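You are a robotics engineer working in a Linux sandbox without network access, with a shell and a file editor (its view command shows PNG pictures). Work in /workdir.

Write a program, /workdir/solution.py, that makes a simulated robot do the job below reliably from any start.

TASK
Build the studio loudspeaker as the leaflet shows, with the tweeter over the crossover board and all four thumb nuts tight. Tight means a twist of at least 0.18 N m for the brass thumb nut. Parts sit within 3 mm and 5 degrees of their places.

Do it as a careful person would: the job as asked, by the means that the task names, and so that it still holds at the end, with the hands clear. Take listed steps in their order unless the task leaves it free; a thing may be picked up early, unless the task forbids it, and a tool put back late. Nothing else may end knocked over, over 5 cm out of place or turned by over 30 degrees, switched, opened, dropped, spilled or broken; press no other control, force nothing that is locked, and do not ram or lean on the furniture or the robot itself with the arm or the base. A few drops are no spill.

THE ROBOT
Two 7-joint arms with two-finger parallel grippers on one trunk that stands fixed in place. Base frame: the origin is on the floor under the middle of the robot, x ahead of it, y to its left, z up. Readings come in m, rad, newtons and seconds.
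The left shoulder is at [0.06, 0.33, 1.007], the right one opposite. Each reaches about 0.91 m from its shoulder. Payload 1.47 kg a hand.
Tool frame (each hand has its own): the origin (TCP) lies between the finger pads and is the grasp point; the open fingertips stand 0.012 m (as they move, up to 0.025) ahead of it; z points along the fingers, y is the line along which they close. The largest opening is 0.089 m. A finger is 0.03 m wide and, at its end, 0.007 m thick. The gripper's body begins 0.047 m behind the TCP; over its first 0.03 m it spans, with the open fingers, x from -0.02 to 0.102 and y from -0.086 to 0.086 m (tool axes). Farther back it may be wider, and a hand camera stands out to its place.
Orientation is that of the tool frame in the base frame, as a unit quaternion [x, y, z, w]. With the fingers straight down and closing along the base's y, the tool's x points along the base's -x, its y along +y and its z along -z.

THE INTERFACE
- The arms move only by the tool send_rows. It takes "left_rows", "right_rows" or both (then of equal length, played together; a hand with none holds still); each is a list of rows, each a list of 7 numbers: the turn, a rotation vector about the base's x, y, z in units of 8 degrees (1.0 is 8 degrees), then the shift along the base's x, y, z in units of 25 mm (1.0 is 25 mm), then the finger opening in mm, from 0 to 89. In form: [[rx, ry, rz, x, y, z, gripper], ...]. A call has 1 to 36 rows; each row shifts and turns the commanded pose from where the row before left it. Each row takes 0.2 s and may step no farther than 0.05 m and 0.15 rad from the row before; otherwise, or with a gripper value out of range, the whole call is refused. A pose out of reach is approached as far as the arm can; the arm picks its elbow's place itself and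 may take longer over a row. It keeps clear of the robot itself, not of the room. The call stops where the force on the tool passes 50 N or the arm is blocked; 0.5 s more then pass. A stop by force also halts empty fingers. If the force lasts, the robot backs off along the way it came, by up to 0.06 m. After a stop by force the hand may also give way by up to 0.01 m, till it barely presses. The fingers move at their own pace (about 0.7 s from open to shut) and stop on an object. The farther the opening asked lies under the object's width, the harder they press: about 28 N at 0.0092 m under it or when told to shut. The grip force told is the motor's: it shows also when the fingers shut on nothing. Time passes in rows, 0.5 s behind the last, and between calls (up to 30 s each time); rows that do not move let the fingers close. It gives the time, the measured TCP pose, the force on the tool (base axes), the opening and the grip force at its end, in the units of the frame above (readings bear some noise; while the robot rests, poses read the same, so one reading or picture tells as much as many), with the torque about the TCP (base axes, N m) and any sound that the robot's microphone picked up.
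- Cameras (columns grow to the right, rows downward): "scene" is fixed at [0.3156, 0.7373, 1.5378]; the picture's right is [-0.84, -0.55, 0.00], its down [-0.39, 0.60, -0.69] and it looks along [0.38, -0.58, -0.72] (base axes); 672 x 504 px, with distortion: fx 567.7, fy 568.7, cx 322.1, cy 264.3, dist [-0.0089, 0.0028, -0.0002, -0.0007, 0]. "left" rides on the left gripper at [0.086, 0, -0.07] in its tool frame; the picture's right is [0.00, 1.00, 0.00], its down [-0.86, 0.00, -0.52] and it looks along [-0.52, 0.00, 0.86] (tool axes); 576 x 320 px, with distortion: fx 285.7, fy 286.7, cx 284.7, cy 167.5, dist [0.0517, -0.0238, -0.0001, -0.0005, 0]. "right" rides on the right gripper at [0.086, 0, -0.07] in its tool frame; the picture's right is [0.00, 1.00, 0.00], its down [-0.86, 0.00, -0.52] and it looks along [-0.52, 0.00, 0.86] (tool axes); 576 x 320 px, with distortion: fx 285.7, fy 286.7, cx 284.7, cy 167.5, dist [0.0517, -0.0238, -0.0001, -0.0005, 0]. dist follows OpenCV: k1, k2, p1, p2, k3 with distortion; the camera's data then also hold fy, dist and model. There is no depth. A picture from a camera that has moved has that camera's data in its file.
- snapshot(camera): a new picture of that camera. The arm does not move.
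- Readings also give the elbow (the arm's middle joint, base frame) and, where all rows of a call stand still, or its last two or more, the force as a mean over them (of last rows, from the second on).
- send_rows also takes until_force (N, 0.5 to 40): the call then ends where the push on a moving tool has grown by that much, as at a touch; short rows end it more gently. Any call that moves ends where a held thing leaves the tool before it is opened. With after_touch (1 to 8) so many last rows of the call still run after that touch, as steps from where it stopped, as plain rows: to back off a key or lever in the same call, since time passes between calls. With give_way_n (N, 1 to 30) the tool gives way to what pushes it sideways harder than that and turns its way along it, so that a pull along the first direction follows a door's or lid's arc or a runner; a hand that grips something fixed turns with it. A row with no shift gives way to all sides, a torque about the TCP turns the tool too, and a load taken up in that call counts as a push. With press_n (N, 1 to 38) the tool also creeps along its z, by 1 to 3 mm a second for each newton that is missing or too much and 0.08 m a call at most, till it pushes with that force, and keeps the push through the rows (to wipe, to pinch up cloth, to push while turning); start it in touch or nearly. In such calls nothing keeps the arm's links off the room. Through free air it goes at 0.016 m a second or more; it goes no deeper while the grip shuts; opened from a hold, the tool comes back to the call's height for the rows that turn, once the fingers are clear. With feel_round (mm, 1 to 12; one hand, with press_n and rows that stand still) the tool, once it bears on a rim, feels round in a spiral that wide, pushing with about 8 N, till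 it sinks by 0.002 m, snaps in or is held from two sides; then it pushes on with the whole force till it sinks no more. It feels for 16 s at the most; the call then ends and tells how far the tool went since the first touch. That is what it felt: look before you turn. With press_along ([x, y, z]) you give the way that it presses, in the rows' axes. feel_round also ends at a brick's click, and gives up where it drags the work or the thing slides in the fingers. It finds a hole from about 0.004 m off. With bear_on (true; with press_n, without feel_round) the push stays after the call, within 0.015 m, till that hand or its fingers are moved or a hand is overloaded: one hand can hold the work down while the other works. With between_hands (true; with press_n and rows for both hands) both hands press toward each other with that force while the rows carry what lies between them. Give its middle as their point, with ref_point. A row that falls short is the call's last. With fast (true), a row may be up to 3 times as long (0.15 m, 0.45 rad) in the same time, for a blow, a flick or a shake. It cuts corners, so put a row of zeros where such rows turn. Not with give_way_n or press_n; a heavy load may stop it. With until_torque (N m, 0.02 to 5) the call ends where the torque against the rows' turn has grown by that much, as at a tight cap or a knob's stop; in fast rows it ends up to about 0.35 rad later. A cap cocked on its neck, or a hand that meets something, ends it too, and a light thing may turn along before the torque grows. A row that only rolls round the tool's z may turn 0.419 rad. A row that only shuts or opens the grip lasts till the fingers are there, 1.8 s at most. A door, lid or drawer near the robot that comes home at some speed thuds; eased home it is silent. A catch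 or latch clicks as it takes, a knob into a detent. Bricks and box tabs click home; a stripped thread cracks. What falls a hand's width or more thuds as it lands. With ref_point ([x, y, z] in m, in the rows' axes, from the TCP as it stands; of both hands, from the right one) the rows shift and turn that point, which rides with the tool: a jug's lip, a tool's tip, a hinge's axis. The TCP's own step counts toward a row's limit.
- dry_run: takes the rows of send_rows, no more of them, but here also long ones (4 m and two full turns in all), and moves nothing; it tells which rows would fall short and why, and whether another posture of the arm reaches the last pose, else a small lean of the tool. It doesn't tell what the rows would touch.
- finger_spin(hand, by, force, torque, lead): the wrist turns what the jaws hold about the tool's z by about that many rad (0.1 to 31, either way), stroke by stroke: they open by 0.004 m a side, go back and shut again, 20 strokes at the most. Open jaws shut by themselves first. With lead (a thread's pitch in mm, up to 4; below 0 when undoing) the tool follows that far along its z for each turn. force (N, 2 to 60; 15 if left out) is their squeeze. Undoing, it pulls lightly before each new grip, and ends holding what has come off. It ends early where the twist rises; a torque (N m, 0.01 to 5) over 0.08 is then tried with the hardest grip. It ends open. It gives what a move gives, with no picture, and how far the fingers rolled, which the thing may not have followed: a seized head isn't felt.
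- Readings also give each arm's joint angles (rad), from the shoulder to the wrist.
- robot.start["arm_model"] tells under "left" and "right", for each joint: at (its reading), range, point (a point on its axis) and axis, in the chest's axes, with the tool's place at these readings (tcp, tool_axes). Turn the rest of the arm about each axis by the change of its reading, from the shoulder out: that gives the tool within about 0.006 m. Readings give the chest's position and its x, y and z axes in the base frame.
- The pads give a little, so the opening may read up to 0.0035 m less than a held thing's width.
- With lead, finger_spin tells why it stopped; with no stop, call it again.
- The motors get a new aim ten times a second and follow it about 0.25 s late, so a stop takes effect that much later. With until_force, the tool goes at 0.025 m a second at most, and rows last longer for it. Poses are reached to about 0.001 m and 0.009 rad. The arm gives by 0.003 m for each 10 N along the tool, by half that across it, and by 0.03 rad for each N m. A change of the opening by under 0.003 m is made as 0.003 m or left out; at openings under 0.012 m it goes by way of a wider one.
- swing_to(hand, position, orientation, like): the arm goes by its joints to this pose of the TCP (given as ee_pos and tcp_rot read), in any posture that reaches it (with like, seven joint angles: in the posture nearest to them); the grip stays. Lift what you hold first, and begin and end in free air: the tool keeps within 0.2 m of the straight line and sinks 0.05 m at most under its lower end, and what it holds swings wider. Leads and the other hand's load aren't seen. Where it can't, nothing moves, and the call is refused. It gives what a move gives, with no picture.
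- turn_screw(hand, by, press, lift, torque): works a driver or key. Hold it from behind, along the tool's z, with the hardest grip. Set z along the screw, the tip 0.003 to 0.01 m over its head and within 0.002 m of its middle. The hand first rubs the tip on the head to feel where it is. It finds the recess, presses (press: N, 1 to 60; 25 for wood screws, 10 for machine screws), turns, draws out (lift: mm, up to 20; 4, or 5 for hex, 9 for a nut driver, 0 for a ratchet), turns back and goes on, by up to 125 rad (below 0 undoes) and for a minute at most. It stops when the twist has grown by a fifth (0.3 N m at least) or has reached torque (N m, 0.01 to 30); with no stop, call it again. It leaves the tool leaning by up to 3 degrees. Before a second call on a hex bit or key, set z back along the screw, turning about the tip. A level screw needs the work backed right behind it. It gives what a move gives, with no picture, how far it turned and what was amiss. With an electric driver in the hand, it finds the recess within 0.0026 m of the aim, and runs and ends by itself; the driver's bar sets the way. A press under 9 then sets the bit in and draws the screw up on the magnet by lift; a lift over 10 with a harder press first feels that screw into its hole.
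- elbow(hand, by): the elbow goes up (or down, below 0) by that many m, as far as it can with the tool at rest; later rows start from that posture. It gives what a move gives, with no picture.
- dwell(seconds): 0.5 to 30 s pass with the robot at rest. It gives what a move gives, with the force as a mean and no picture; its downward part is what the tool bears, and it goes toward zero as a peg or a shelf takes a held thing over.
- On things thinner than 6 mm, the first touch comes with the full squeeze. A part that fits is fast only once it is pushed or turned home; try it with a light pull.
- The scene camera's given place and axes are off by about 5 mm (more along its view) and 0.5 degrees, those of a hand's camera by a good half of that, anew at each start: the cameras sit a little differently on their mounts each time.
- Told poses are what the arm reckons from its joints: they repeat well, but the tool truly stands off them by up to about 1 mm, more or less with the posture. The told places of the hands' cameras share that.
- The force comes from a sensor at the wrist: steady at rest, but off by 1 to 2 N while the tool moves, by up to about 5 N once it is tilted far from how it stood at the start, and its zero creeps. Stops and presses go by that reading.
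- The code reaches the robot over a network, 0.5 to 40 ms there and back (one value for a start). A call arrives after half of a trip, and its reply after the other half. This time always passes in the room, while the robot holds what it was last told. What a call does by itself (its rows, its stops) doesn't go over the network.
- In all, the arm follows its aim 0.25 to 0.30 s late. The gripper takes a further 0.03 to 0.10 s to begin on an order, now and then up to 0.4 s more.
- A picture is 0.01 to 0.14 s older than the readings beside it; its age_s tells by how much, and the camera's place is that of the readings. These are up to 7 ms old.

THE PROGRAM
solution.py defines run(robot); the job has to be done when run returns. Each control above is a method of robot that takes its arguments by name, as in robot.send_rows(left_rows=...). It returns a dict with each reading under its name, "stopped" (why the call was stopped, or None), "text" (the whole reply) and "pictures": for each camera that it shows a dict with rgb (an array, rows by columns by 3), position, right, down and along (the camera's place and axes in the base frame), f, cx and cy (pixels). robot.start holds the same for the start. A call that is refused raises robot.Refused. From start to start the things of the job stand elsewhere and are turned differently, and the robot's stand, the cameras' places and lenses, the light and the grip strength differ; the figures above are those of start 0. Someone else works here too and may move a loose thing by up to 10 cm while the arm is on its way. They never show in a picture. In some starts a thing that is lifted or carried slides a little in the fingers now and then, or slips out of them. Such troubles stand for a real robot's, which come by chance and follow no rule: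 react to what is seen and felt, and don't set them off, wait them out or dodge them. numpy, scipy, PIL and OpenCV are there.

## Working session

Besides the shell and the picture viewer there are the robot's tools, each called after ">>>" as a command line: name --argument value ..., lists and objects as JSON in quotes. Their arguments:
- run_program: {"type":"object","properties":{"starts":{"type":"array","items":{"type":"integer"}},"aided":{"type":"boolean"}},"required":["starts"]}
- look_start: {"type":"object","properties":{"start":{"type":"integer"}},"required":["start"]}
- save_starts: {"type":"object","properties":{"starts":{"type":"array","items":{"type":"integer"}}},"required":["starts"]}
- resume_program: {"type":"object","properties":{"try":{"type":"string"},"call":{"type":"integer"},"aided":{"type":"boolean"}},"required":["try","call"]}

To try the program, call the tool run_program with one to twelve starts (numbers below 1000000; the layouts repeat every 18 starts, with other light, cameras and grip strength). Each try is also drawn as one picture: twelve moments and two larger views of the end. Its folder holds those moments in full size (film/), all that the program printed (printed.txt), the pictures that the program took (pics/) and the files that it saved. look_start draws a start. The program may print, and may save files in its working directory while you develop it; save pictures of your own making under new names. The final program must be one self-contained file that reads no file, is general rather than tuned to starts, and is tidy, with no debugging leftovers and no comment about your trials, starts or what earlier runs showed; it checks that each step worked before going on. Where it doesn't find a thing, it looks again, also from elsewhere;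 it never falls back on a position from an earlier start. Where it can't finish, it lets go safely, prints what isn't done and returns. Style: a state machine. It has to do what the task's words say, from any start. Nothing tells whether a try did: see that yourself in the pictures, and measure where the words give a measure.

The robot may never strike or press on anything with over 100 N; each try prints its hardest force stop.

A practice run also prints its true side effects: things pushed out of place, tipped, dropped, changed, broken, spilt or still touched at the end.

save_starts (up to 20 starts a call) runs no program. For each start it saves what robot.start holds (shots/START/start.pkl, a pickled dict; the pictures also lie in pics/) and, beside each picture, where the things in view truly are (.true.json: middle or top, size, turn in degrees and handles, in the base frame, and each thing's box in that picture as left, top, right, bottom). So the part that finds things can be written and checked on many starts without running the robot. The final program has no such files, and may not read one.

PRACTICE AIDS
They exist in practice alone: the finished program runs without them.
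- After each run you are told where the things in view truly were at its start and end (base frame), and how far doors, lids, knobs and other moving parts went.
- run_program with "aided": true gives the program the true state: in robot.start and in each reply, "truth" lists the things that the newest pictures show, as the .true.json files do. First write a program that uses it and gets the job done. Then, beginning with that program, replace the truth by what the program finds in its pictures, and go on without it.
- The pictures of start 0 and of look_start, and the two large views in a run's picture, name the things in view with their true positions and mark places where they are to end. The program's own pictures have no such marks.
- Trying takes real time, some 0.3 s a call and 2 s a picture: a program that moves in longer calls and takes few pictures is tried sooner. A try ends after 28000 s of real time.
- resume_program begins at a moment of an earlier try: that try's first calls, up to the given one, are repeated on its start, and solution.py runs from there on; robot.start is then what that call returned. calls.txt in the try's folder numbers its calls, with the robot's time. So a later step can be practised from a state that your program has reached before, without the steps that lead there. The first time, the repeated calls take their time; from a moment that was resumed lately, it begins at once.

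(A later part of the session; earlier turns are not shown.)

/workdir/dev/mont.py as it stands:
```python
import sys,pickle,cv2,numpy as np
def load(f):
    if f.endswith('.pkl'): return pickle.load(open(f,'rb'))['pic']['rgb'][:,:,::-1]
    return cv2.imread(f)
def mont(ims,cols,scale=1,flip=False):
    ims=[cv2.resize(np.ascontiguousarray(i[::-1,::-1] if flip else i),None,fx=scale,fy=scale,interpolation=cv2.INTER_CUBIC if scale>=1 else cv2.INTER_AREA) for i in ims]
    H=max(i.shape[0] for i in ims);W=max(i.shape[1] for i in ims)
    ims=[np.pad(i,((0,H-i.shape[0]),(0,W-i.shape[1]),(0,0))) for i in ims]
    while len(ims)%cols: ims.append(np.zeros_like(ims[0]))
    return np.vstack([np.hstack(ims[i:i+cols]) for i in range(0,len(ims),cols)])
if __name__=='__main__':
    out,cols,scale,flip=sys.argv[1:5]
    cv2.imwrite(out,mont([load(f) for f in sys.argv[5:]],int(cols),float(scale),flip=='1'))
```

```bash
cd /workdir && cat src/60_job.py
```

```text
# ------------------------------------------------------------- the state machine

class State(Enum):
    SURVEY = auto()
    SEARCH = auto()
    CHOOSE = auto()
    TAKE = auto()
    SLIDE = auto()
    SET_DOWN = auto()
    FIT = auto()
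    CHECK = auto()
    RUN_DOWN = auto()
    TIGHTEN = auto()
    RECOVER = auto()
    FINISH = auto()
    DONE = auto()


LOOK_DOWN = attitude(0, CAMERA_TILT, 0)
GOOD_FIT = 0.55
# How far a thing may be off what is known of it: three shifts and three turns.
ON_THE_BOARD = np.array([0.01, 0.01, 0.6 * MM, FIXED, FIXED, 0.1])
JUST_LIFTED = np.array([0.4 * MM, 0.5 * MM, 0.15 * MM, 0.002, 0.004, 0.01])
HELD_STILL = np.array([0.05 * MM, 0.1 * MM, 0.05 * MM, FIXED, FIXED, FIXED])
SLID_IN_THE_FINGERS = np.array([3 * MM, 0.3 * MM, 4 * MM, 0.005, 0.08, 0.01])
IN_ITS_SEAT = np.array([3 * MM, 3 * MM, 2 * MM, 0.03, 0.03, 0.05])
ON_ITS_STUD = np.array([2 * MM, 2 * MM, 4 * MM, FIXED, FIXED, FIXED])

SQUEEZE = 0.012              # how far under a thing's width the fingers are sent
RUN_DOWN_GAP = 0.8 * MM      # a nut is left this loose until all four are on, or the face plate would tilt
NEARLY_DOWN = 2.2 * MM
TWISTS = (0.26, 0.23, 0.21)  # N m; the lower ones where the fingers slip before the first is reached
CROSSWISE = (0, 3, 1, 2)
MOST_TROUBLES, MOST_STEPS = 16, 400


class Assembly:
    def __init__(self, robot):
        self.robot = robot
        self.hands = [Hand(robot, "left"), Hand(robot, "right")]
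        self.hand = self.hands[0]        # the one that is at work
        self.bench = Bench()
        self.move = None
        self.steps = 0
        self.searches = 0
        self.troubles = 0
        self.tightenings = 0
        self.tight_in_a_row = 0
        self.state = State.SURVEY

    def run(self):
        steps = {State.SURVEY: self.survey, State.SEARCH: self.search, State.CHOOSE: self.choose,
                 State.TAKE: self.take, State.SLIDE: self.slide, State.SET_DOWN: self.set_down,
                 State.FIT: self.fit, State.CHECK: self.check, State.RUN_DOWN: self.run_down,
                 State.TIGHTEN: self.tighten, State.RECOVER: self.recover, State.FINISH: self.finish}
        while self.state is not State.DONE:
            checkpoint(self)  #D
            self.steps += 1
            try:
                self.state = steps[self.state]()
            except (Trouble, self.robot.Refused) as trouble:
                print(f"{self.state.name.lower()}: {trouble}")
                self.troubles += 1
                if self.state is State.FINISH:
                    self.state = State.DONE
                else:
                    self.state = State.RECOVER if self.troubles < MOST_TROUBLES + 4 else State.FINISH

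    # -- states

    def survey(self):
        """Finds the kit, and learns from the two plates how each camera sits on its hand."""
        bench, pictures = self.bench, []
        for hand in self.hands:
            hand.straighten()
            for y in (0.08, 0.27, 0.43):
                hand.go(Pose(np.array([0.58, y * hand.sign, hand.drawn_in.p[2]]), LOOK_DOWN))
                pictures.append(hand.picture())
        overhead = Overhead(pictures, (0.68, 0), (0.27, 0.68), 5 * MM)
        height = min(np.arange(0.62, 0.88, 0.01), key=lambda z: overhead.disagreement("board", z))
        plates = [bench.part(kind) for kind in (BAFFLE, FACE_PLATE)]
        for plate in plates:
            for _, guess in overhead.candidates(plate.kind, height, 1):
                plate.pose = guess
        if not all(plate.pose for plate in plates):
            raise Trouble("the plates are not in sight")
        for hand, plate in zip(self.hands, sorted(plates, key=lambda plate: -plate.pose.p[1])):
            self.calibrate(hand, plate, [picture for picture in pictures if picture.hand is hand])
        height = np.mean([plate.pose.p[2] for plate in plates]) - PLATE_RISER
        middle = np.mean([plate.pose.p for plate in plates], 0)
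        guess = Pose.flat(*middle[:2], height, plates[0].pose.yaw) @ place(-80, 0, 0)
        bench.board.pose = fit_edges(KIT_BOARD, guess, pictures, screens=[plate.body() for plate in plates]).pose
        trace("board", bench.board.pose.p, bench.board.pose.yaw)  #D
        bench.search(pictures)
        return State.SEARCH

    def search(self):
        """Looks from more places for whatever has not been found."""
        bench, pictures = self.bench, []
        for thing in bench.missing:
            if thing.last_seen is not None:
                self.look_around(thing, thing.last_seen)
        for ahead, aside in ((0.105, 0.10), (-0.08, 0.12), (-0.08, 0.36), (0.09, 0.36)):
            if not bench.missing:
                self.searches = 0
                return State.CHOOSE
            for hand in self.hands:
                offset = 0.03 * level(2.4 * self.searches) * bool(self.searches)
                point = bench.board.pose.apply((ahead, aside * hand.sign, 0.26)) + offset
                self.travel(hand, hand.nearest(Pose(point, LOOK_DOWN)))
                pictures.append(hand.picture())
            bench.search(pictures)
        self.searches += 1
        if bench.missing and self.searches >= 3:
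            return State.FINISH
        return State.SEARCH

    def choose(self):
        """Decides on the next move: making room first, then the leaflet's steps in their order."""
        bench, self.move = self.bench, None
        if self.troubles > MOST_TROUBLES or self.steps > MOST_STEPS:
            return State.FINISH
        if bench.missing:
            return State.SEARCH
        if any(part.gap > NEARLY_DOWN for part in bench.parts):
            return State.RUN_DOWN
        if not bench.loose:
            return State.FINISH if self.all_tight or self.tightenings >= 32 else State.TIGHTEN
        self.move = plan_next(bench, self.hands)
        if not self.move:
            print("no way to go on was found")
            return State.FINISH
        trace(describe(self.move))  #D
        return State.TAKE

    def take(self):
        """Looks at the thing again from above and from close by, then grips it."""
        bench, move = self.bench, self.move
        hand, thing, kind = move.hand, move.thing, move.thing.kind
        if abs(hand.readings["joint angles"][2]) > MOST_TWIST:
            trace("  twisted", np.array(hand.readings["joint angles"]))  #D
            self.travel(hand, hand.drawn_in)
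            hand.straighten()
        if move.seat and kind in PLATES:
            self.travel(hand, lifted(bench, move, move.target))
            self.look_at_work([hand.picture()])
        self.travel(hand, lifted(bench, move, thing.pose))
        pictures = [hand.picture()]
        if not self.look_again(thing, pictures):
            return State.CHOOSE
        hand.opening_aim = move.grip.width + move.grip.play
        top = thing.pose.apply(kind.rims)[:, 2].max() if kind is not CABINET else thing.pose.p[2] + 0.086
        clearance = top + 0.012 - (thing.pose @ move.grasp).apply(hand_skin(move.grip.width))[:, 2].min()
        hand.play([hand.aim] * 2)
        hand.go(*hand.downward((thing.pose @ move.grasp).raised(clearance)), speed=0.025)
        pictures.append(hand.picture())
        if not self.look_again(thing, pictures):
            return State.CHOOSE
        tool = thing.pose @ move.grasp
        hand.settle(tool.raised(clearance), 0.7 * MM)
        if hand.lower(clearance, 5) > 3 * MM:
            raise Trouble(f"the fingers met something on their way to the {kind.name}")
        across = hand.pose.R[:, 1]
        move.grasp = thing.pose.shifted(across * ((hand.pose.p - tool.p) @ across)).inverse() @ hand.pose
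        hand.set_opening(move.grip.width - SQUEEZE)
        trace("  grip", hand.opening, hand.readings["grip_force"], hand.force, (hand.pose.p - tool.p) / MM, np.array(hand.readings["joint angles"][:3]))  #D
        if not self.holds():
            raise Trouble(f"the fingers did not close on the {kind.name}")
        if move.route:
            return State.SLIDE
        move.held, thing.failed = True, ()
        hand.go(hand.aim.raised(0.012), speed=0.006)
        return State.FIT if move.seat else State.SET_DOWN

    def slide(self):
        """Draws the cabinet over the board by its near wall."""
        move, hand, cabinet = self.move, self.hand, self.bench.cabinet
        start = hand.aim
        stopped = hand.move(*(start.shifted(pose.p - move.route[0].p) for pose in move.route[1:]),
                            speed=0.005, until_force=20)
        trace("  slid", stopped, hand.force)  #D
        end = hand.pose @ move.grasp.inverse()
        self.bench.put_cabinet(Pose.flat(*end.p[:2], cabinet.pose.p[2], end.yaw))
        self.let_go(0.02)
        self.look_again(cabinet, [hand.picture()])
        if stopped:
            raise Trouble("the cabinet met something on its way")
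        return State.CHOOSE

    def set_down(self):
        """Puts the held thing on the board."""
        move, hand, thing = self.move, self.hand, self.move.thing
        self.carry((move.target @ move.grasp).raised(0.015))
        self.look_at_load(JUST_LIFTED)
        hand.go(*hand.downward((move.target @ move.grasp).raised(0.010)), speed=0.015)
        left = hand.lower(0.014, 2.5)
        trace("  set down", left, hand.force)  #D
        thing.pose = move.target
        thing.relays += 1
        self.let_go(move.grip.play)
        self.look_again(thing, [hand.picture()])
        return State.CHOOSE

    def fit(self):
        """Lines the held part up with its place and lowers it home; it is let go only there."""
        move, thing = self.move, self.move.thing
        for _ in range(3):
            self.carry(lifted(self.bench, move, move.target))
            self.line_up()
            if self.insert():
                self.bench.seat(thing, move.seat)
                self.let_go(RELEASE_PLAY)
                return State.CHOOSE if thing.kind is NUT else State.CHECK
        raise Trouble(f"the {thing.kind.name} does not go into its place")

    def check(self):
        """Looks from all sides whether the part that was let go sits in its place."""
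        bench, thing = self.bench, self.move.thing
        pictures = self.pictures_of(self.hand, bench.cabinet.pose.apply(thing.seat.p) + UP * thing.kind.height, 3)
        if thing.kind not in PLATES:
            self.look_at_work(pictures)
        fit = fit_edges(thing.kind, thing.pose, pictures, IN_ITS_SEAT, screens=bench.screens(thing))
        off = thing.pose.inverse() @ fit.pose
        trace("  check", round(fit.quality, 2), fit.count, off.p / MM, turn_vector(off.R) / DEG)  #D
        for picture in pictures: shown(picture, thing.kind, fit.pose, bench.screens(thing))  #D
        return State.CHOOSE

    def run_down(self):
        """Spins a nut that was put on its stud down to just over the face plate."""
        nut = max(self.bench.parts, key=lambda part: part.gap)
        pose = self.look_at_nut(nut)
        if nut.gap > NEARLY_DOWN:
            self.screw(pose, min(nut.gap, THREAD_LENGTH) - RUN_DOWN_GAP)
        return State.CHOOSE

    def tighten(self):
        """Tightens one nut. They are taken crosswise, round after round, since each can ease the others."""
        seat = NUT_SEATS[CROSSWISE[self.tightenings % 4]]
        nut = next(part for part in self.bench.parts if part.seat is seat)
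        in_a_row, self.tight_in_a_row = self.tight_in_a_row, 0
        self.tightenings += 1
        pose = self.look_at_nut(nut)
        if self.screw(pose, max(nut.gap, 0) + 2 * THREAD_PITCH, torque=TWISTS[min(nut.slips, 2)]):
            self.tight_in_a_row = in_a_row + (nut.gap < NEARLY_DOWN)
        else:
            nut.slips += 1
        return State.CHOOSE

    def recover(self):
        """Puts back what the hand still holds, or else frees the hand and finds out where the thing now lies."""
        hand, move = self.hand, self.move
        if not self.bench.board.pose:
            return State.FINISH
        hand.aim = hand.pose
        if move and move.held and self.holds():
            if move.target is not move.thing.pose:
                move.seat, move.target = None, move.thing.pose
                return State.SET_DOWN
            hand.lower(hand.pose.p[2] - self.bench.board.pose.p[2], 3)
        if move and move.held:
            move.thing.pose, move.thing.last_seen = None, (hand.pose @ move.grasp.inverse()).p
        elif move and not move.thing.seat:
            move.thing.failed += (hand.pose.R,)
        self.move = None
        hand.set_opening(hand.opening + RELEASE_PLAY)
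        self.withdraw()
        return State.CHOOSE

    def finish(self):
        """Takes the hands away, and tells what is not done."""
        for part in self.bench.loose:
            print(f"not done: the {part.kind.name} is not in its place")
        if not self.all_tight:
            print("not done: the thumb nuts are not all tight")
        for hand in self.hands if self.bench.board.pose else ():
            self.travel(hand, hand.parked)
        return State.DONE

    @property
    def all_tight(self):
        return self.tightenings >= 12 and self.tight_in_a_row >= 8

    # -- moving

    def travel(self, hand, target, opening=WIDE_OPEN):
        """Moves an empty hand over everything to the target, with the other hand out of its way."""
        other = self.hand
        if other is not hand and norm(other.aim.p - other.parked.p) > 0.01:
            other.go(*self.over_everything(other, other.parked))
        self.hand, way = hand, self.over_everything(hand, target)
        if norm(way[0].p - hand.aim.p) > 5 * MM:
            hand.go(way.pop(0))
        hand.opening_aim = opening
        hand.go(*way)

    def carry(self, target):
        way = low_way(self.bench, self.move, target)
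        trace("  carry", " ".join(f"{(lowest(self.move, tool @ self.move.grasp.inverse()) - self.bench.board.pose.p[2]) / MM:.0f}" for tool in way[::3]))  #D
        if way[0].p[2] > self.hand.aim.p[2] + 2 * MM:
            self.hand.go(way[0], speed=0.02)
        self.hand.go(*way[1:], target, speed=0.026)

    def over_everything(self, hand, target):
        lowest = hand.aim.apply(hand_skin(round(hand.opening_aim, 3)))[:, 2].min()
        start = hand.aim.raised(max(self.bench.safe_height - lowest, 0))
        if start.p[2] > target.p[2]:
            return [start, hand.nearest(target.at_height(start.p[2])), target]
        return [start, hand.nearest(start.at_height(min(target.p[2], start.p[2] + 0.04))), target]

    def holds(self):
        return abs(self.hand.opening - self.move.grip.width) < 0.6 * SQUEEZE + 2 * MM

    def let_go(self, play):
        self.move.held = False
        self.hand.set_opening(max(self.hand.opening, self.move.grip.width) + play)
        self.withdraw()

    def withdraw(self):
        hand = self.hand
        hand.go(hand.aim.raised(0.02), speed=0.008)
        hand.go(self.over_everything(hand, hand.aim)[0], speed=0.025)
        hand.set_opening(WIDE_OPEN)

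    def line_up(self):
        """Brings the held part to just over its place, by pictures that show them both."""
        move, hand, kind = self.move, self.hand, self.move.thing.kind
        pictures = []
        for _ in range(5):
            pictures.append(self.look_at_load(HELD_STILL if pictures else JUST_LIFTED))
            if kind not in PLATES and len(pictures) <= 2:
                self.look_at_work(pictures)
            seat = self.bench.cabinet.pose @ move.seat
            move.target = min(turned(kind, seat), key=lambda pose: abs(wrap(pose.yaw - move.target.yaw)))
            tool = (move.target @ move.grasp).raised(kind.entry + 5 * MM)
            miss, twist = tool.p - hand.pose.p, turn_vector(tool.R @ hand.pose.R.T)
            trace("  align", miss / MM, twist / DEG)  #D
            if abs(miss[2]) < 2 * MM and norm(miss[:2]) < 0.5 * MM and norm(twist) < 0.6 * DEG:
                return
            hand.go(*hand.downward(tool), speed=0.015)
            hand.settle(tool, 0.3 * MM)

    def insert(self):
        """Lowers the held part, feeling for the way in if it meets a rim. Returns whether it went home."""
        move, hand = self.move, self.hand
        deepest, deep_enough = (move.target @ move.grasp).p[2] + MM * np.array(move.thing.kind.let_go)
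        hand.lower(hand.pose.p[2] - deepest, 4)
        trace("  short by", (hand.pose.p[2] - (move.target @ move.grasp).p[2]) / MM, hand.force, (hand.pose.p - (move.target @ move.grasp).p)[:2] / MM)  #D
        if hand.pose.p[2] > deep_enough:
            hand.play([hand.aim] * 2, press_n=8, press_along=[0, 0, -1], feel_round=3)
            trace("  felt; short by", (hand.pose.p[2] - (move.target @ move.grasp).p[2]) / MM, hand.force, (hand.pose.p - (move.target @ move.grasp).p)[:2] / MM)  #D
        if not self.holds():
            raise Trouble(f"the {move.thing.kind.name} has slipped out")
        return hand.pose.p[2] < deep_enough

    def screw(self, pose, travel, **limit):
        """Screws the nut at `pose` down by `travel` at most. Returns whether the twist rose to the limit."""
        hand, angle = self.hand, 2 * np.pi * travel / THREAD_PITCH
        grip = nut_grip(hand, pose)
        hand.opening_aim = NUT.grips[0].width + 0.014
        hand.play([hand.aim] * 2)
        hand.settle(grip.raised(0.014), 0.4 * MM)
        if hand.lower(0.014, 5) > 3 * MM:
            raise Trouble("the fingers met something on their way to a nut")
        for _ in range(3):
            reply = hand.spin(min(angle, 31), lead=THREAD_PITCH / MM, **limit)
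            trace("  spun", reply["fingers rolled"], reply["strokes"], limit, hand.readings["wrist_torque"], (hand.pose.p - grip.p) / MM, reply["t"])  #D
            angle -= reply["fingers rolled"]
            if reply["stopped"] or angle < 0.5:
                break
        hand.go(hand.aim.raised(0.025), speed=0.01)
        hand.unwind()
        return "torque asked" in (reply["stopped"] or "")

    # -- looking

    def calibrate(self, hand, plate, pictures):
        free = [0.02, 0.02, 0.02, FIXED, FIXED, 0.3]
        plate.pose = fit_edges(plate.kind, plate.pose, pictures, free, spans=(9, 7, 5, 3)).pose
        for heading, lean, back, up in ((-90, 0, 0.025, 0.13), (0, 28, 0, 0.12), (0, 0, 0.025, 0.11), (90, 0, 0.025, 0.13)):
            view = Pose(plate.pose.p + (-back, 0, up), attitude(heading * DEG * hand.sign, lean * DEG, 0))
            hand.go(hand.nearest(view))
            pictures.append(hand.picture())
        hand.go(hand.aim.at_height(hand.parked.p[2] - 0.06).shifted((-0.06, 0, 0)), hand.parked)
        fit = fit_edges(plate.kind, plate.pose, pictures, [*free[:3], 0.004, 0.004, 0.3],
                        spans=(12, 9, 7, 5, 3, 2, 2), calibrate=True)
        trace("calibrated", fit.quality, fit.pose.p, hand.mount_error / MM)  #D
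        if fit.quality < GOOD_FIT:
            raise Trouble(f"the {plate.kind.name} is not where it seemed to be")
        plate.pose = Pose.flat(*fit.pose.p, fit.pose.yaw)

    def pictures_of(self, hand, point, count):
        pictures = []
        for tool in viewpoints(self.bench, hand, point, count):
            self.travel(hand, tool)
            pictures.append(hand.picture())
        return pictures

    def look_around(self, thing, point):
        """Looks from all sides for a thing that has come down near a point."""
        bench, thing.last_seen = self.bench, None
        point = np.r_[point[:2], bench.top(point) + 0.015]
        hand = max(self.hands, key=lambda hand: hand.spare_reach(Pose(point, FINGERS_DOWN)))
        pictures = self.pictures_of(hand, point, 4)
        note_drop(thing, point, pictures)  #D
        thing.pose = first(bench.sightings(thing, pictures, point, (0.12, 0.12)))

    def look_again(self, thing, pictures):
        """Refines where a thing lies. Returns whether it is still where it was thought to be."""
        bench, old = self.bench, thing.pose
        fit = fit_edges(thing.kind, old, pictures, ON_THE_BOARD, screens=bench.screens(thing), spans=(10, 7, 5, 3, 2))
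        trace("  look again", round(fit.quality, 2), round(fit.worst, 2), fit.count, (fit.pose.p - old.p) / MM, round(wrap(fit.pose.yaw - old.yaw) / DEG, 2))  #D
        shown(pictures[-1], thing.kind, fit.pose, bench.screens(thing))  #D
        there = fit.quality > GOOD_FIT and fit.worst > 0.7 * GOOD_FIT
        pose = fit.pose if there else first(bench.sightings(thing, pictures[-1:], old.p, (0.14, 0.14)))
        if thing is bench.cabinet and pose:
            bench.put_cabinet(pose)
        thing.pose, thing.last_seen = pose, old.p
        return there and norm(pose.p - old.p) < 6 * MM

    def look_at_load(self, freedom):
        """Takes a picture and measures in it how the held thing sits in the fingers."""
        move, kind, picture = self.move, self.move.thing.kind, self.hand.picture()
        if not self.holds():
            raise Trouble(f"the {kind.name} has slipped out")
        tool, screens = picture.tool, self.bench.screens(move.thing)
        expected = tool @ move.grasp.inverse()
        fit = fit_edges(kind, expected, [picture], freedom, tool.R, screens, spans=(5, 3, 2, 2))
        slid = max((fit_edges(kind, expected.raised(-drop), [picture], SLID_IN_THE_FINGERS, tool.R, screens, (10, 7, 5, 3, 2, 2))
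                    for drop in (0, 3 * MM, 7 * MM)), key=lambda fit: fit.quality)
        far = norm(fit.pose.apply(kind.middle) - expected.apply(kind.middle)) > 1.8 * MM
        for f in (fit, slid): trace("  load", round(f.quality, 2), f.count, tool.R.T @ (f.pose.apply(kind.middle) - expected.apply(kind.middle)) / MM, tool.R.T @ turn_vector(f.pose.R @ expected.R.T) / DEG)  #D
        if slid.quality > max(fit.quality + (0 if far else 0.2), GOOD_FIT):
            fit = slid
            trace("  SLID")  #D
        shown(picture, kind, fit.pose, screens)  #D
        if fit.quality > GOOD_FIT:
            move.grasp = fit.pose.inverse() @ tool
        picture.load = [(tool @ move.grasp.inverse(), kind.solids)]
        return picture

    def look_at_work(self, pictures):
        """Measures where the cabinet stands, by the uppermost edges of what is built."""
        bench = self.bench
        top = next((part for part in (bench.part(FACE_PLATE), bench.part(BAFFLE)) if part.seat), bench.cabinet)
        screens = bench.screens(top, *(part for part in bench.loose if self.move and part is self.move.thing))
        fit = fit_edges(top.kind, top.pose, pictures, ON_THE_BOARD, screens=screens, spans=(10, 7, 5, 3, 2))
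        trace("  work", round(fit.quality, 2), fit.count, (fit.pose.p - top.pose.p) / MM, round(wrap(fit.pose.yaw - top.pose.yaw) / DEG, 2))  #D
        shown(pictures[-1], top.kind, fit.pose, screens)  #D
        if fit.quality > GOOD_FIT and fit.count > 40:
            bench.put_cabinet(fit.pose @ top.pose.inverse() @ bench.cabinet.pose)

    def look_at_nut(self, nut):
        """Measures from two sides how high a nut stands on its stud. Returns its pose, with a hand over it."""
        bench, pictures = self.bench, []
        hand = max(self.hands, key=lambda hand: hand.spare_reach(nut_grip(hand, nut.pose)))
        over = nut_grip(hand, nut.pose).at_height(bench.safe_height + 0.022)
        inward = np.sign(wrap(bearing(bench.cabinet.pose.p - over.p) - bearing(over.p - hand.shoulder)))
        for aside in (-100 * DEG * inward, 0):
            self.travel(hand, Pose(over.p, turn(aside * UP) @ over.R), 0.06)
            pictures.append(hand.picture())
        self.look_at_work(pictures)
        fit = max((fit_edges(NUT, nut.pose.raised(gap), pictures, ON_ITS_STUD, screens=bench.screens(nut, bench.cabinet))
                   for gap in (0, 3 * MM, 6 * MM, 12 * MM)), key=lambda fit: fit.quality)
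        trace("  nut", round(fit.quality, 2), round(fit.worst, 2), fit.count, (fit.pose.p - nut.pose.p) / MM)  #D
        for picture in pictures: shown(picture, NUT, fit.pose)  #D
        if fit.quality < 0.7 * GOOD_FIT or norm((fit.pose.p - nut.pose.p)[:2]) > 4 * MM:
            nut.pose, nut.seat, nut.gap, nut.last_seen = None, None, 0.0, nut.pose.p
            raise Trouble("a nut is not on its stud")
        nut.gap = fit.pose.p[2] - nut.pose.p[2]
        return fit.pose


def run(robot):
    Assembly(robot).run()
```

```bash
cd /workdir && cat build.py && ls dev my | head -120 && cat dev/x_drop.py dev/off.py my/t26.py
```

```text
"""build.py final | dev [extra.py] [--resume RUN CALL]"""
import os,sys,glob,pickle,zlib,base64,re
src=''.join(open(f).read() for f in sorted(glob.glob('/workdir/src/*.py')))
a=sys.argv[1:]
if a[0]=='final':
    src=''.join(l for l in src.splitlines(True) if not l.rstrip().endswith('#D'))
else:
    src+=open('/workdir/dev/trace.py').read()+open('/workdir/dev/wrap.py').read()
    if '--resume' in a:
        i=a.index('--resume'); run,call=a[i+1],int(a[i+2]); a=a[:i]
        S=pickle.load(open(f'/workdir/runs/{run}/states.pkl','rb')); key=[k for k in S if k[0]==call and k[1].startswith(os.environ.get('S',''))][0]
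        n=int(re.search(r'start(\d+)',run).group(1))%18
        st=pickle.load(open(f'/workdir/shots/{n}/start.pkl','rb')); st={k:v for k,v in st.items() if k!='pictures'}
        src+=f"RESUME = {base64.b64encode(zlib.compress(pickle.dumps((call,st,S[key])))).decode()!r}\n"; print(key)
    for f in a[1:]: src+=open(f).read()
open('/workdir/solution.py','w').write(src); compile(src,'s','exec')
dev:
base.py
explore1.py
explore2.py
explore3.py
explore4.py
gather.py
gather2.py
gather3.py
log.py
meas.py
mont.py
off.py
show.py
sub.py
trace.py
wrap.py
x_drop.py

my:
a.png
d0left.npy
d0right.npy
e.py
e_few.py
e_hand.py
e_orbit.py
e_spin.py
g.sh
m0.png
m1.png
m2.png
o1.txt
o2.txt
src_ctx2
src_ctx3
src_ctx4
src_ctx6a
t1.py
t10.py
t11.py
t12.py
t13.py
t14.py
t15.py
t16.py
t17.py
t18.py
t19.py
t2.py
t20.py
t21.py
t22.py
t23.py
t24.py
t25.py
t26.py
t27.py
t28.py
t3.py
t4.py
t5.py
t6.py
t7.py
t8.py
t9.py
DROP_RATE = 0.6; MOST_TROUBLES = 40
def STOP(job): return job.state in (State.TIGHTEN,)
Assembly.run_down = lambda self: ([setattr(p, 'gap', 0.0) for p in self.bench.parts], State.CHOOSE)[1]
_around = Assembly.look_around
def _with_truth(self, thing, point):
    n = len(_pics); pics = []; _of = self.pictures_of
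    self.pictures_of = lambda *a: (pics.extend(_of(*a)), pics)[1]
    try: _around(self, thing, point)
    finally: del self.pictures_of
    kind = thing.kind; mid = UP * kind.height / 2
    seen = {tuple(t['centre']): t for p in pics for t in p.entry['truth'] or [] if kind.name in t['name']}
    seen = [t for t in seen.values() if not any(o is not thing and o.kind is kind and norm(o.pose.apply(mid) - t['centre']) < .012 for o in self.bench.things())]
    if not seen: trace('  NO TRUTH'); return
    t = min(seen, key=lambda t: norm((t['centre'] - point)[:2]))
    if thing.pose and norm(thing.pose.apply(mid) - t['centre']) < .004 and abs(thing.pose.tilt / DEG - t['tilt']) < 8: return
    fits = []
    for a in (range(0, 360, 20) if 4 < t['tilt'] < 176 else [0]):
        for yaw in ((t['yaw'] + 90, t['yaw'] - 90) if kind.symmetry else (0,)):
            R = turn(t['tilt'] * DEG * level(a * DEG)) @ turn(yaw * DEG * UP)
            fits.append(fit_edges(kind, Pose(t['centre'] - R @ mid, R), pics, [.5 * MM] * 3 + [.03, .03, .2], screens=self.bench.screens(thing)))
    f = max(fits, key=lambda f: f.quality); thing.pose = f.pose
    trace('  TRUTH USED', t['centre'], t['tilt'], round(f.quality, 2))
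Assembly.look_around = _with_truth
import glob,pickle,json,sys,time,os
src="".join(open(f).read() for f in sorted(glob.glob("/workdir/src/*.py"))+["/workdir/dev/trace.py"])
exec(compile(src,'src','exec'),globals())
sys.path.insert(0,'/workdir/dev')
from mont import mont
np.set_printoptions(precision=4, suppress=True, linewidth=170)
class FakeHand:
    def __init__(s,side): s.side=side; s.mount_error=np.zeros(6); s.balance=(0.0,0.0,np.log(85)); s.board_z=None; s.sign=1 if side=='left' else -1
def load(run,use_mount=False):
    log=pickle.load(open(f'/workdir/runs/{run}/log.pkl','rb'))
    H={s:FakeHand(s) for s in ('left','right')}; out=[]
    for e in log:
        h=H[e['side']]; h.pose=Pose(e['p'],e['R']); h.opening=e['opening']
        if use_mount: h.mount_error=e['mount']; h.board_z=e['board_z']
        p=Picture(e['data'],h); p.tag=e['tag']; p.entry=e; out.append(p)
    return H,out
def truth(n):
    T={}
    for f in glob.glob(f'/workdir/shots/{n%18}/pics/*.true.json'):
        for t in json.load(open(f))['things']:
            T[(t['name'],tuple(t['centre']))]=t
    T=list(T.values()); y0=Y0[n%18]
    for name,c,z in (('loudspeaker cabinet',(.717,y0,.814),(.752,.876)),('baffle board',(.735,y0+.275,.774),(.768,.78)),('loudspeaker face plate',(.735,y0-.275,.772),(.768,.776))):
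        if not any(t['name']==name for t in T): T.append(dict(name=name,centre=list(c),yaw=-90,tilt=0,foot_top_z=z))
    return T
Y0={}
for y,ns in ((.12,(0,1,13)),(.07,(7,8,17)),(.02,(3,4,5,6,11,12,15,16)),(-.03,(2,9,14)),(-.08,(10,))):
    for n in ns: Y0[n]=y
def tpose(t): return Pose.flat(t['centre'][0],t['centre'][1],t['foot_top_z'][0],np.radians(t['yaw']+90))
def bgr(p): return np.ascontiguousarray(np.asarray(p.data['rgb'])[:,:,::-1])
def overlay(p,items,scale=2,screens=(),crop=None):
    im=cv2.resize(bgr(p),None,fx=scale,fy=scale,interpolation=cv2.INTER_CUBIC)
    for kind,pose in items:
        s=p.edges(kind,pose,screens)
        for uv in p.project(pose.apply(s[:,:3])):
            cv2.circle(im,tuple(np.round(((uv+0.5)*scale-0.5)*16).astype(int)),8,(0,0,255),-1,cv2.LINE_AA,4)
    if crop is not None:
        c=(p.project(np.array(crop[0]))*scale).astype(int); r=crop[1]*scale
        im=np.pad(im,((r,r),(r,r),(0,0)))[c[1]:c[1]+2*r,c[0]:c[0]+2*r]
    return im
def bytag(P,*tags): return [next(p for p in P if p.tag==t) for t in tags]
def snaps(run,names,hand):
    out=[]
    for nm in names:
        d=pickle.load(open(f'/workdir/runs/{run}/snap_{nm}.pkl','rb')); r=d['rep']; s=hand.side
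        if s+'_ee_pos' not in r: continue
        hand.pose=Pose(np.array(r[s+'_ee_pos']),Rotation.from_quat(r[s+'_tcp_rot']).as_matrix()); hand.opening=r[s+'_opening']
        if norm(hand.pose.p-d['pic']['position'])>.13: continue
        p=Picture(d['pic'],hand); p.tag=nm; out.append(p)
    return out
def zoom(p,items,centre,r,size=420,screens=(),gamma=.6):
    im=overlay(p,[],4,crop=(centre,r)); im=(255*(im/255)**gamma).astype(np.uint8)
    c=(p.project(np.array(centre))*4).astype(int)-4*r; k=size/im.shape[0]; im=cv2.resize(im,(size,size),interpolation=cv2.INTER_CUBIC)
    for kind,pose in items:
        s=p.edges(kind,pose,screens)
        for uv in p.project(pose.apply(s[:,:3])): cv2.circle(im,tuple(np.round((((uv+.5)*4-c)*k-.5)*16).astype(int)),12,(0,0,255),-1,cv2.LINE_AA,4)
    return im
def fit_model(make,params,groups,free,rounds=4,sig=2.0):
    """make(**params)->Kind; groups: [[pose,pictures,screens,freedom]]"""
    from scipy.optimize import least_squares
    names=list(free); x0=np.array([params[k] for k in names],float)
    for it in range(rounds):
        kind=make(**params); M=[]
        for gi,(pose,pics,screens,fr) in enumerate(groups):
            for p in pics:
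                s=p.edges(kind,pose,screens)
                if not len(s): continue
                px,ac,fo=p.find_edges(pose.apply(s[:,:3]),s[:,3:]@pose.R.T,[5,4,3,2,2,2][it])
                eye=pose.local(p.camera.p)
                def allp(k):
                    o=k.solids if k.outline is None else k.outline
                    return np.vstack([np.zeros((0,6)),*k.marks,*k.sunk_marks,*[e for so in o for e in (so.rims(),so.flanks(eye))]])[:,:3]
                A=allp(kind); idx=np.argmin(norm(s[fo,None,:3]-A[None]),1); J=[]
                for k in names:
                    for d in (.01,-.01):
                        B=allp(make(**{**params,k:params[k]+d}))
                        if B.shape==A.shape: break
                    J.append((B-A)[idx]/d)
                M.append((gi,p,A[idx],np.array(J),px[fo],ac[fo]))
        cur=np.array([params[k] for k in names])
        def res(x):
            d=x[:len(names)]; G=x[len(names):].reshape(-1,6)
            r=[((p.project(groups[gi][0].nudged(G[gi]*groups[gi][3]).apply(A+np.einsum('k,knj->nj',d,J)))-px)*ac).sum(1) for gi,p,A,J,px,ac in M]
            return np.concatenate(r+[(cur+d-x0)/sig,G.ravel()])
        r=least_squares(res,np.zeros(len(names)+6*len(groups)),loss='soft_l1',f_scale=.3)
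        params={**params,**dict(zip(names,cur+r.x[:len(names)]))}
        for g,d in zip(groups,r.x[len(names):].reshape(-1,6)): g[0]=g[0].nudged(d*g[3])
    sd=np.sqrt(np.diag(np.linalg.pinv(r.jac.T@r.jac)))*.5
    print({k:f'{params[k]:.2f}±{e:.2f}' for k,e in zip(names,sd)},'med res',np.median(np.abs(r.fun)).round(2))
    for g in groups: print('   ',g[0].p,round(g[0].yaw/DEG,2))
    return make(**params)
def topview(b,k=700):
    im=np.full((int(.62*k),int(1.2*k),3),255,np.uint8); y0=b.board.pose.p[1]
    uv=lambda p:np.stack([(y0+.6-p[...,1])*k,(1.0-p[...,0])*k],-1).astype(np.int32)
    for th in [b.board,*b.things()]:
        for s in th.kind.solids:
            for q in uv(th.pose.apply(s.rims()[:,:3])): cv2.circle(im,tuple(q),0,(0,140,0) if th is b.board else (0,0,200) if th.kind is NUT else (90,40,0),-1)
        if th is not b.board: cv2.putText(im,th.kind.name[:3],tuple(uv(th.pose.p)),0,.4,(0,0,0))
    for y in(.33,-.33): cv2.circle(im,tuple(uv(np.array([.06,y]))),int(.714*k),(200,120,200),1)
    return im
class _FR:
    Refused=RuntimeError
    def __init__(s,n): s.start=pickle.load(open(f'/workdir/shots/{n%18}/start.pkl','rb'))
def jobat(run,call,state=''):
    import re
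    S=pickle.load(open(f'/workdir/runs/{run}/states.pkl','rb')); key=[k for k in S if k[0]==call and k[1].startswith(state)][0]
    job=Assembly(_FR(int(re.search(r'start(\d+)',run).group(1)))); restore(job,S[key]); return job
exec(open('/workdir/dev/off.py').read())
# finder on all logged drops
def cases(runs):
  for run in runs:
    L=pickle.load(open(f'runs/{run}/log.pkl','rb'))
    if not any('drop' in e for e in L): continue
    H,P=load(run,True); St=pickle.load(open(f'runs/{run}/states.pkl','rb'))
    for h in H.values(): h.mount_error=[p for p in P if p.hand is h][-1].entry['mount']
    for p in P[:6]: p.colour('wood')
    for p in P:
        if 'drop' not in p.entry: continue
        name,point,tags=p.entry['drop']; pics=bytag(P,*tags)
        k=max((k for k in St if k[0]<tags[0]),key=lambda k:(k[0],k[1]=='SEARCH')); b=jobat(run,*k).bench
        th=next((t for t in b.parts if t.kind.name==name and not t.pose),None) or min((t for t in b.parts if t.kind.name==name),key=lambda t:norm(t.pose.p-point))
        th.pose=None; mid=th.kind.centre
        seen=[t for q in pics for t in q.entry['truth'] or [] if name in t['name'] and not any(o.kind is th.kind and norm(o.pose.apply(mid)-t['centre'])<.012 for o in b.things())]
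        yield run,p.tag,b,th,pics,point,min(seen,key=lambda t:norm((t['centre']-point)[:2])) if seen else None
if __name__=='__main__':
  for run,tag,b,th,pics,point,t in cases([r[5:] for a in sys.argv[1:] for r in sorted(glob.glob('runs/'+a))]):
    t0=time.time(); f=Finder(b,th,pics); out=[s for s in [f.find(point,(.18,.18),True)] if s]
    out+=sorted((s for s in f.all if out and abs(s.pose.R[:,2]@out[0].pose.R[:,2]-1)>.1),key=lambda s:-s.confidence)[:1]
    d=lambda s:f'[c{s.confidence:.2f} l{s.likeness:.2f} q{s.quality:.2f} {"L" if s.lying else "F"} t{s.pose.tilt/DEG:.0f} e{norm(s.pose.apply(th.kind.centre)-t["centre"])/MM if t else -1:.1f}]'
    print(run[2:].replace('start',''),tag,th.kind.name[:6],'t',t and t['tilt'],' '.join(map(d,out)),f'{time.time()-t0:.0f}s',flush=True)
```

```bash
cd /workdir && cat dev/trace.py dev/wrap.py my/g.sh my/t28.py my/t27.py my/t8.py; ls runs | tail -30; df -h . | tail -1
```

```text
import pickle, base64, zlib, os, time
np.set_printoptions(precision=4, suppress=True, linewidth=170)
_lines = []; _pics = []; _states = {}; _calls = [0]; _shown = []
QUIET = True
def trace(*a):
    _lines.append(f'[{_calls[0]}] ' + ' '.join(np.array2string(x, precision=4 if np.abs(x).max() < 1.1 and x.size and abs(x.flat[0]) > .3 else 2) if isinstance(x, np.ndarray) else f'{x:.4g}' if isinstance(x, float) else str(x) for x in a))
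    if not QUIET: __builtins_print(_lines[-1])
__builtins_print = print
def describe(m):
    a = split_attitude((m.thing.pose @ m.grasp).R); c = split_attitude((m.target @ m.grasp).R)
    return (f'{"FIT" if m.seat else "SLIDE" if m.route else "RELAY"} {m.thing.kind.name} ({m.thing.pose.p[0]:.3f},{m.thing.pose.p[1]:.3f},t{m.thing.pose.tilt/DEG:.0f}) {m.hand.side} '
            f'h{a[0]/DEG:.0f}/{norm(a[1])/DEG:.0f}>h{c[0]/DEG:.0f}/{norm(c[1])/DEG:.0f} ease {m.ease*1e3:.1f} to ({m.target.p[0]:.3f},{m.target.p[1]:.3f},t{m.target.tilt/DEG:.0f})')
def shown(picture, kind, pose, screens=()):
    s = picture.edges(kind, pose, screens)
    for t in sorted(getattr(picture, 'entry', {}).get('truth') or [], key=lambda t: norm(t['centre'] - pose.p)):
        if kind.name in t['name']:
            _lines[-1] += f"   ERR {np.round((pose.apply(UP * (.124 if kind is CABINET else kind.height) / 2) - t['centre']) / MM, 1)} t{t['tilt']}"; break
    if hasattr(picture, 'entry'): picture.entry['dots'].append(picture.project(pose.apply(s[:, :3]))); picture.entry['fits'].append((kind.name, pose.p, pose.R))
KINDS = {k.name: k for k in (KIT_BOARD, CABINET, *LEAFLET_ORDER)}
def _enc(x):
    if isinstance(x, Pose): return ('P', x.p, x.R, next((i for i, s in enumerate(NUT_SEATS) if s is x), None))
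    if isinstance(x, Grip): return ('G', *[(k.name, k.grips.index(x)) for k in KINDS.values() if x in k.grips][0])
    if isinstance(x, (list, tuple)): return ('L', [_enc(v) for v in x])
    return ('V', x)
def _dec(x):
    if x[0] == 'P': return NUT_SEATS[x[3]] if x[3] is not None else Pose(x[1], x[2])
    if x[0] == 'G': return KINDS[x[1]].grips[x[2]]
    if x[0] == 'L': return tuple(_dec(v) for v in x[1])
    return x[1]
def checkpoint(job):
    b = job.bench; things = [b.board, b.cabinet, *b.parts]; m = job.move
    _states[_calls[0], job.state.name] = dict(
        things=[{k: _enc(v) for k, v in vars(t).items() if k != 'kind'} for t in things],
        hands=[{k: _enc(v) for k, v in vars(h).items() if k not in ('robot',)} for h in pickle_hands(job)],
        move=m and dict({k: _enc(v) for k, v in vars(m).items() if k not in ('hand', 'thing')}, hand=job.hands.index(m.hand), thing=things.index(m.thing)),
        job={k: v for k, v in vars(job).items() if isinstance(v, (int, float))}, state=job.state.name, hand=job.hands.index(job.hand))
    _states[_calls[0], job.state.name] = pickle.loads(pickle.dumps(_states[_calls[0], job.state.name]))
    trace('==', job.state.name)
    if STOP(job): job.state = State.DONE; raise StopIteration
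def pickle_hands(job): return job.hands
def STOP(job): return False
def restore(job, s):
    b = job.bench; things = [b.board, b.cabinet, *b.parts]
    for t, d in zip(things, s['things']):
        for k, v in d.items(): setattr(t, k, _dec(v))
    for h, d in zip(job.hands, s['hands']):
        for k, v in d.items():
            if k not in ('parked', 'drawn_in'): setattr(h, k, _dec(v))
    if s['move']:
        d = dict(s['move']); hand, thing = job.hands[d.pop('hand')], things[d.pop('thing')]
        job.move = Move(hand=hand, thing=thing, **{k: _dec(v) for k, v in d.items()})
    vars(job).update(s['job']); job.state = State[s['state']]
    job.hand = job.hands[s['hand']] if 'hand' in s else job.move.hand if job.move else job.hands[0]
def note_drop(thing, point, pictures):
    if not pictures or not hasattr(pictures[-1], 'entry'): return
    pictures[-1].entry['drop'] = (thing.kind.name, point, [p.entry['tag'] for p in pictures])
    seen = {(t['name'], tuple(t['centre'])): t for p in pictures for t in p.entry['truth'] or [] if thing.kind.name in t['name']}
    trace('  drop', thing.kind.name, point, [p.entry['tag'] for p in pictures], [(t['centre'], t['tilt']) for t in sorted(seen.values(), key=lambda t: norm((t['centre'] - point)[:2]))][:1])
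_picture = Hand.picture; _truth = []
def _logged(self):
    p = _picture(self)
    p.entry = dict(data=p.data, side=self.side, p=p.tool.p, R=p.tool.R, opening=self.opening, tag=_calls[0], mount=self.mount_error.copy(), dots=[], fits=[], board_z=None)
    p.entry['truth'] = _truth[0] if _truth else None
    _pics.append(p.entry)
    return p
Hand.picture = _logged
def print(*a):
    trace('!!', *a)
    if 'left the tool' not in str(a) or not DROP_RATE: __builtins_print(f'[{_calls[0]}]', str(a[0])[:110])
DROP_RATE = 0.0; DROP_SEED = 0; DROP_KINDS = None
class Counting:
    def __init__(s, robot, start=None):
        s.r = robot; s.start = start or robot.start; s.Refused = robot.Refused; s.job = None; s.move = None; s.left = None
        s.rng = np.random.default_rng([DROP_SEED, int(1e4 * abs(s.start['left_ee_pos'][0])), int(1e4 * abs(s.start['right_ee_pos'][1]))])
    def test_drop(s, kw):
        """practice only: lets go in mid-carry so that the recovery can be tested"""
        m = s.job.move
        if not (DROP_RATE and m and m.held and s.job.state in (State.TAKE, State.FIT, State.SET_DOWN)): return None
        if m is not s.move:
            s.move = m; way = norm(m.target.p - m.thing.pose.p) + (.16 if m.seat else .03)
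            s.left = s.rng.uniform(0, way) if s.rng.random() < DROP_RATE and (not DROP_KINDS or m.thing.kind.name in DROP_KINDS) else np.inf
        key = m.hand.side + '_rows'; rows = kw.get(key)
        if not rows or len(kw) > 1: return None
        for i, row in enumerate(rows):
            s.left -= norm(np.array(row[3:6])) * ROW_SHIFT
            if s.left < 0:
                s.left = np.inf; wide = min(m.hand.opening / MM + 7, 89)
                reply = dict(s.r.send_rows(**{key: [*rows[:i], [*row[:6], wide], [0] * 6 + [wide], [0] * 6 + [wide], [0] * 6 + [max(row[6], 12.5) if row[6] > 12 else row[6]]]}))
                reply['stopped'] = 'TEST: the held thing left the tool'
                return reply
    def __getattr__(s, name):
        def call(**kw):
            _calls[0] += 1
            reply = name == 'send_rows' and s.test_drop(kw) or getattr(s.r, name)(**kw)
            if reply.get('stopped') and 'as much as was asked' not in reply['stopped'] or name == 'finger_spin' or 'feel_round' in kw: trace('    ~', name, reply.get('stopped'), '|', reply['text'].split(']]')[-1].split('truth')[0][:TEXT].replace('\n', ' ; ') if not reply.get('stopped') else '')
            if reply.get('truth') is not None: _truth[:] = [reply['truth']]
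            return reply
        return call
TEXT = 600
RESUME = None
def EXPERIMENT(job): job.run()
def run(robot):
    import traceback
    t0 = time.process_time()
    try:
        if RESUME:
            call, start, state = pickle.loads(zlib.decompress(base64.b64decode(RESUME)))
            _calls[0] = call
            job = Assembly(Counting(robot, {**start, **robot.start})); restore(job, state)
        else:
            job = Assembly(Counting(robot))
        job.robot.job = job
        EXPERIMENT(job)
    except StopIteration: pass
    except Exception: __builtins_print(traceback.format_exc()[-1500:])
    __builtins_print('calls', _calls[0], 'pics', len(_pics), 'cpu', round(time.process_time() - t0))
    open('trace.txt', 'w').write('\n'.join(_lines) + '\n')
    pickle.dump(_pics, open('log.pkl', 'wb')); pickle.dump(_states, open('states.pkl', 'wb'))
#!/bin/bash
# g.sh RUN [from [to]] : short story of a run
awk -F'[][]' -v a=${2:-0} -v b=${3:-99999} '$2>=a && $2<=b' /workdir/runs/$1/trace.txt | grep -E "${P:-FIT |RELAY|SLIDE |!!|drop|TRUTH}" | grep -v "== \|not done" | sed -E 's/\(stopped in row ([0-9]+) \([a-z]+ hand\): the held.*/slip r\1/; s/the [a-z]+ arm did not get where it was sent//; s/ \[[0-9, ]+\] \[\(/ truth /; s/ +/ /g' | cut -c1-${W:-130}
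import sys
exec(open('/workdir/my/t26.py').read().split("if __name__")[0])
ims=[]
for a in sys.argv[1:]:
    run,tg=a.split(':')
    for r,tag,b,th,pics,point,t in cases([run]):
        if tag!=int(tg): continue
        f=Finder(b,th,pics); s=f.find(point,(.18,.18),True); c=np.array(t['centre']); print(t,s.pose.p,s.confidence)
        for p in pics:
            rr=int(th.kind.radius*1.8*286/norm(p.camera.p-c))
            ims.append(zoom(p,[(th.kind,s.pose)],c,rr,200,f.screens))
            u=p.project(c).astype(int); e=np.pad(f.evidence[p],rr+400)[u[1]+400:u[1]+400+2*rr,u[0]+400:u[0]+400+2*rr]
            ims.append(cv2.resize(np.dstack([127+127*e]*3).astype(np.uint8),(200,200)))
cv2.imwrite('my/a.png',mont(ims,8))
import sys
exec(open('/workdir/my/t26.py').read().split("if __name__")[0])
ims=[]
for a in sys.argv[1:]:
    run,tg=a.split(':')
    for r,tag,b,th,pics,point,t in cases([run]):
        if tag!=int(tg): continue
        f=Finder(b,th,pics)
        for p in pics:
            e=f.evidence[p]; im=(255*(bgr(p)/255)**.6*.6).astype(np.float32); im[...,2]+=110*e.clip(0); im[...,0]+=90*(np.abs(e)<.05)
            ims.append(cv2.resize(im.clip(0,255).astype(np.uint8),None,fx=.7,fy=.7))
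cv2.imwrite('my/a.png',mont(ims,4))
exec(open('/workdir/dev/off.py').read())
KN={'loudspeaker cabinet':CABINET,'woofer':WOOFER,'damping block':BLOCK,'crossover board':CROSSOVER,'tweeter':TWEETER,'bass port tube':PORT,'brass thumb nut':NUT}
import io,contextlib
R={}
for n in map(int,sys.argv[1:]):
    H,P=load(f'008_start{n}'); T=truth(n); b=Bench(); b.board.pose=Pose.flat(.655,Y0[n],.752)
    for side,k in (('left',BAFFLE),('right',FACE_PLATE)):
        own=[p for p in P if p.hand.side==side]; tp=np.array([.735,Y0[n]+.275*H[side].sign,.768])
        b.part(k).pose=fit_edges(k,Pose.flat(*tp),own,[.02,.02,.02,.004,.004,.3],calibrate=True,spans=(12,9,7,5,3,2,2)).pose
    _lines.clear(); b.search([p for p in P if p.tag in('survey','behind')])
    o=[]
    for l in _lines:
        w=l.split(']')[1].split('[')[0].split(None,1)[1].strip(); p=np.array(l.split('[')[2].split(']')[0].split(),float); t,sc,q=l.split(']')[2].split()
        k=KINDS[w]; e=min(norm((tpose(x).p-p)[:2]) for x in T if KN.get(x['name']) is k)
        o.append(f'{w[:4]} {sc[1:] or 1}/{q[1:] or 1}'+(f' t{t}' if t!='0' else '')+(f' {e*1e3:.0f}' if e<.016 else ' X'))
    print(n,[m.kind.name for m in b.missing],' | '.join(o))
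016_start0
016_start1
016_start3
016_start4
016_start5
016_start9
017_start3
018_start0
019_start0
020_start10
020_start17
020_start2
020_start3
020_start4
020_start5
020_start6
020_start7
020_start8
020_start9
021_start3
022_start0
023_start21
023_start24
023_start26
024_start0
024_start11
024_start13
024_start4
024_start5
024_start9
/dev/vda        252G  3.9G   78G   5% /
```

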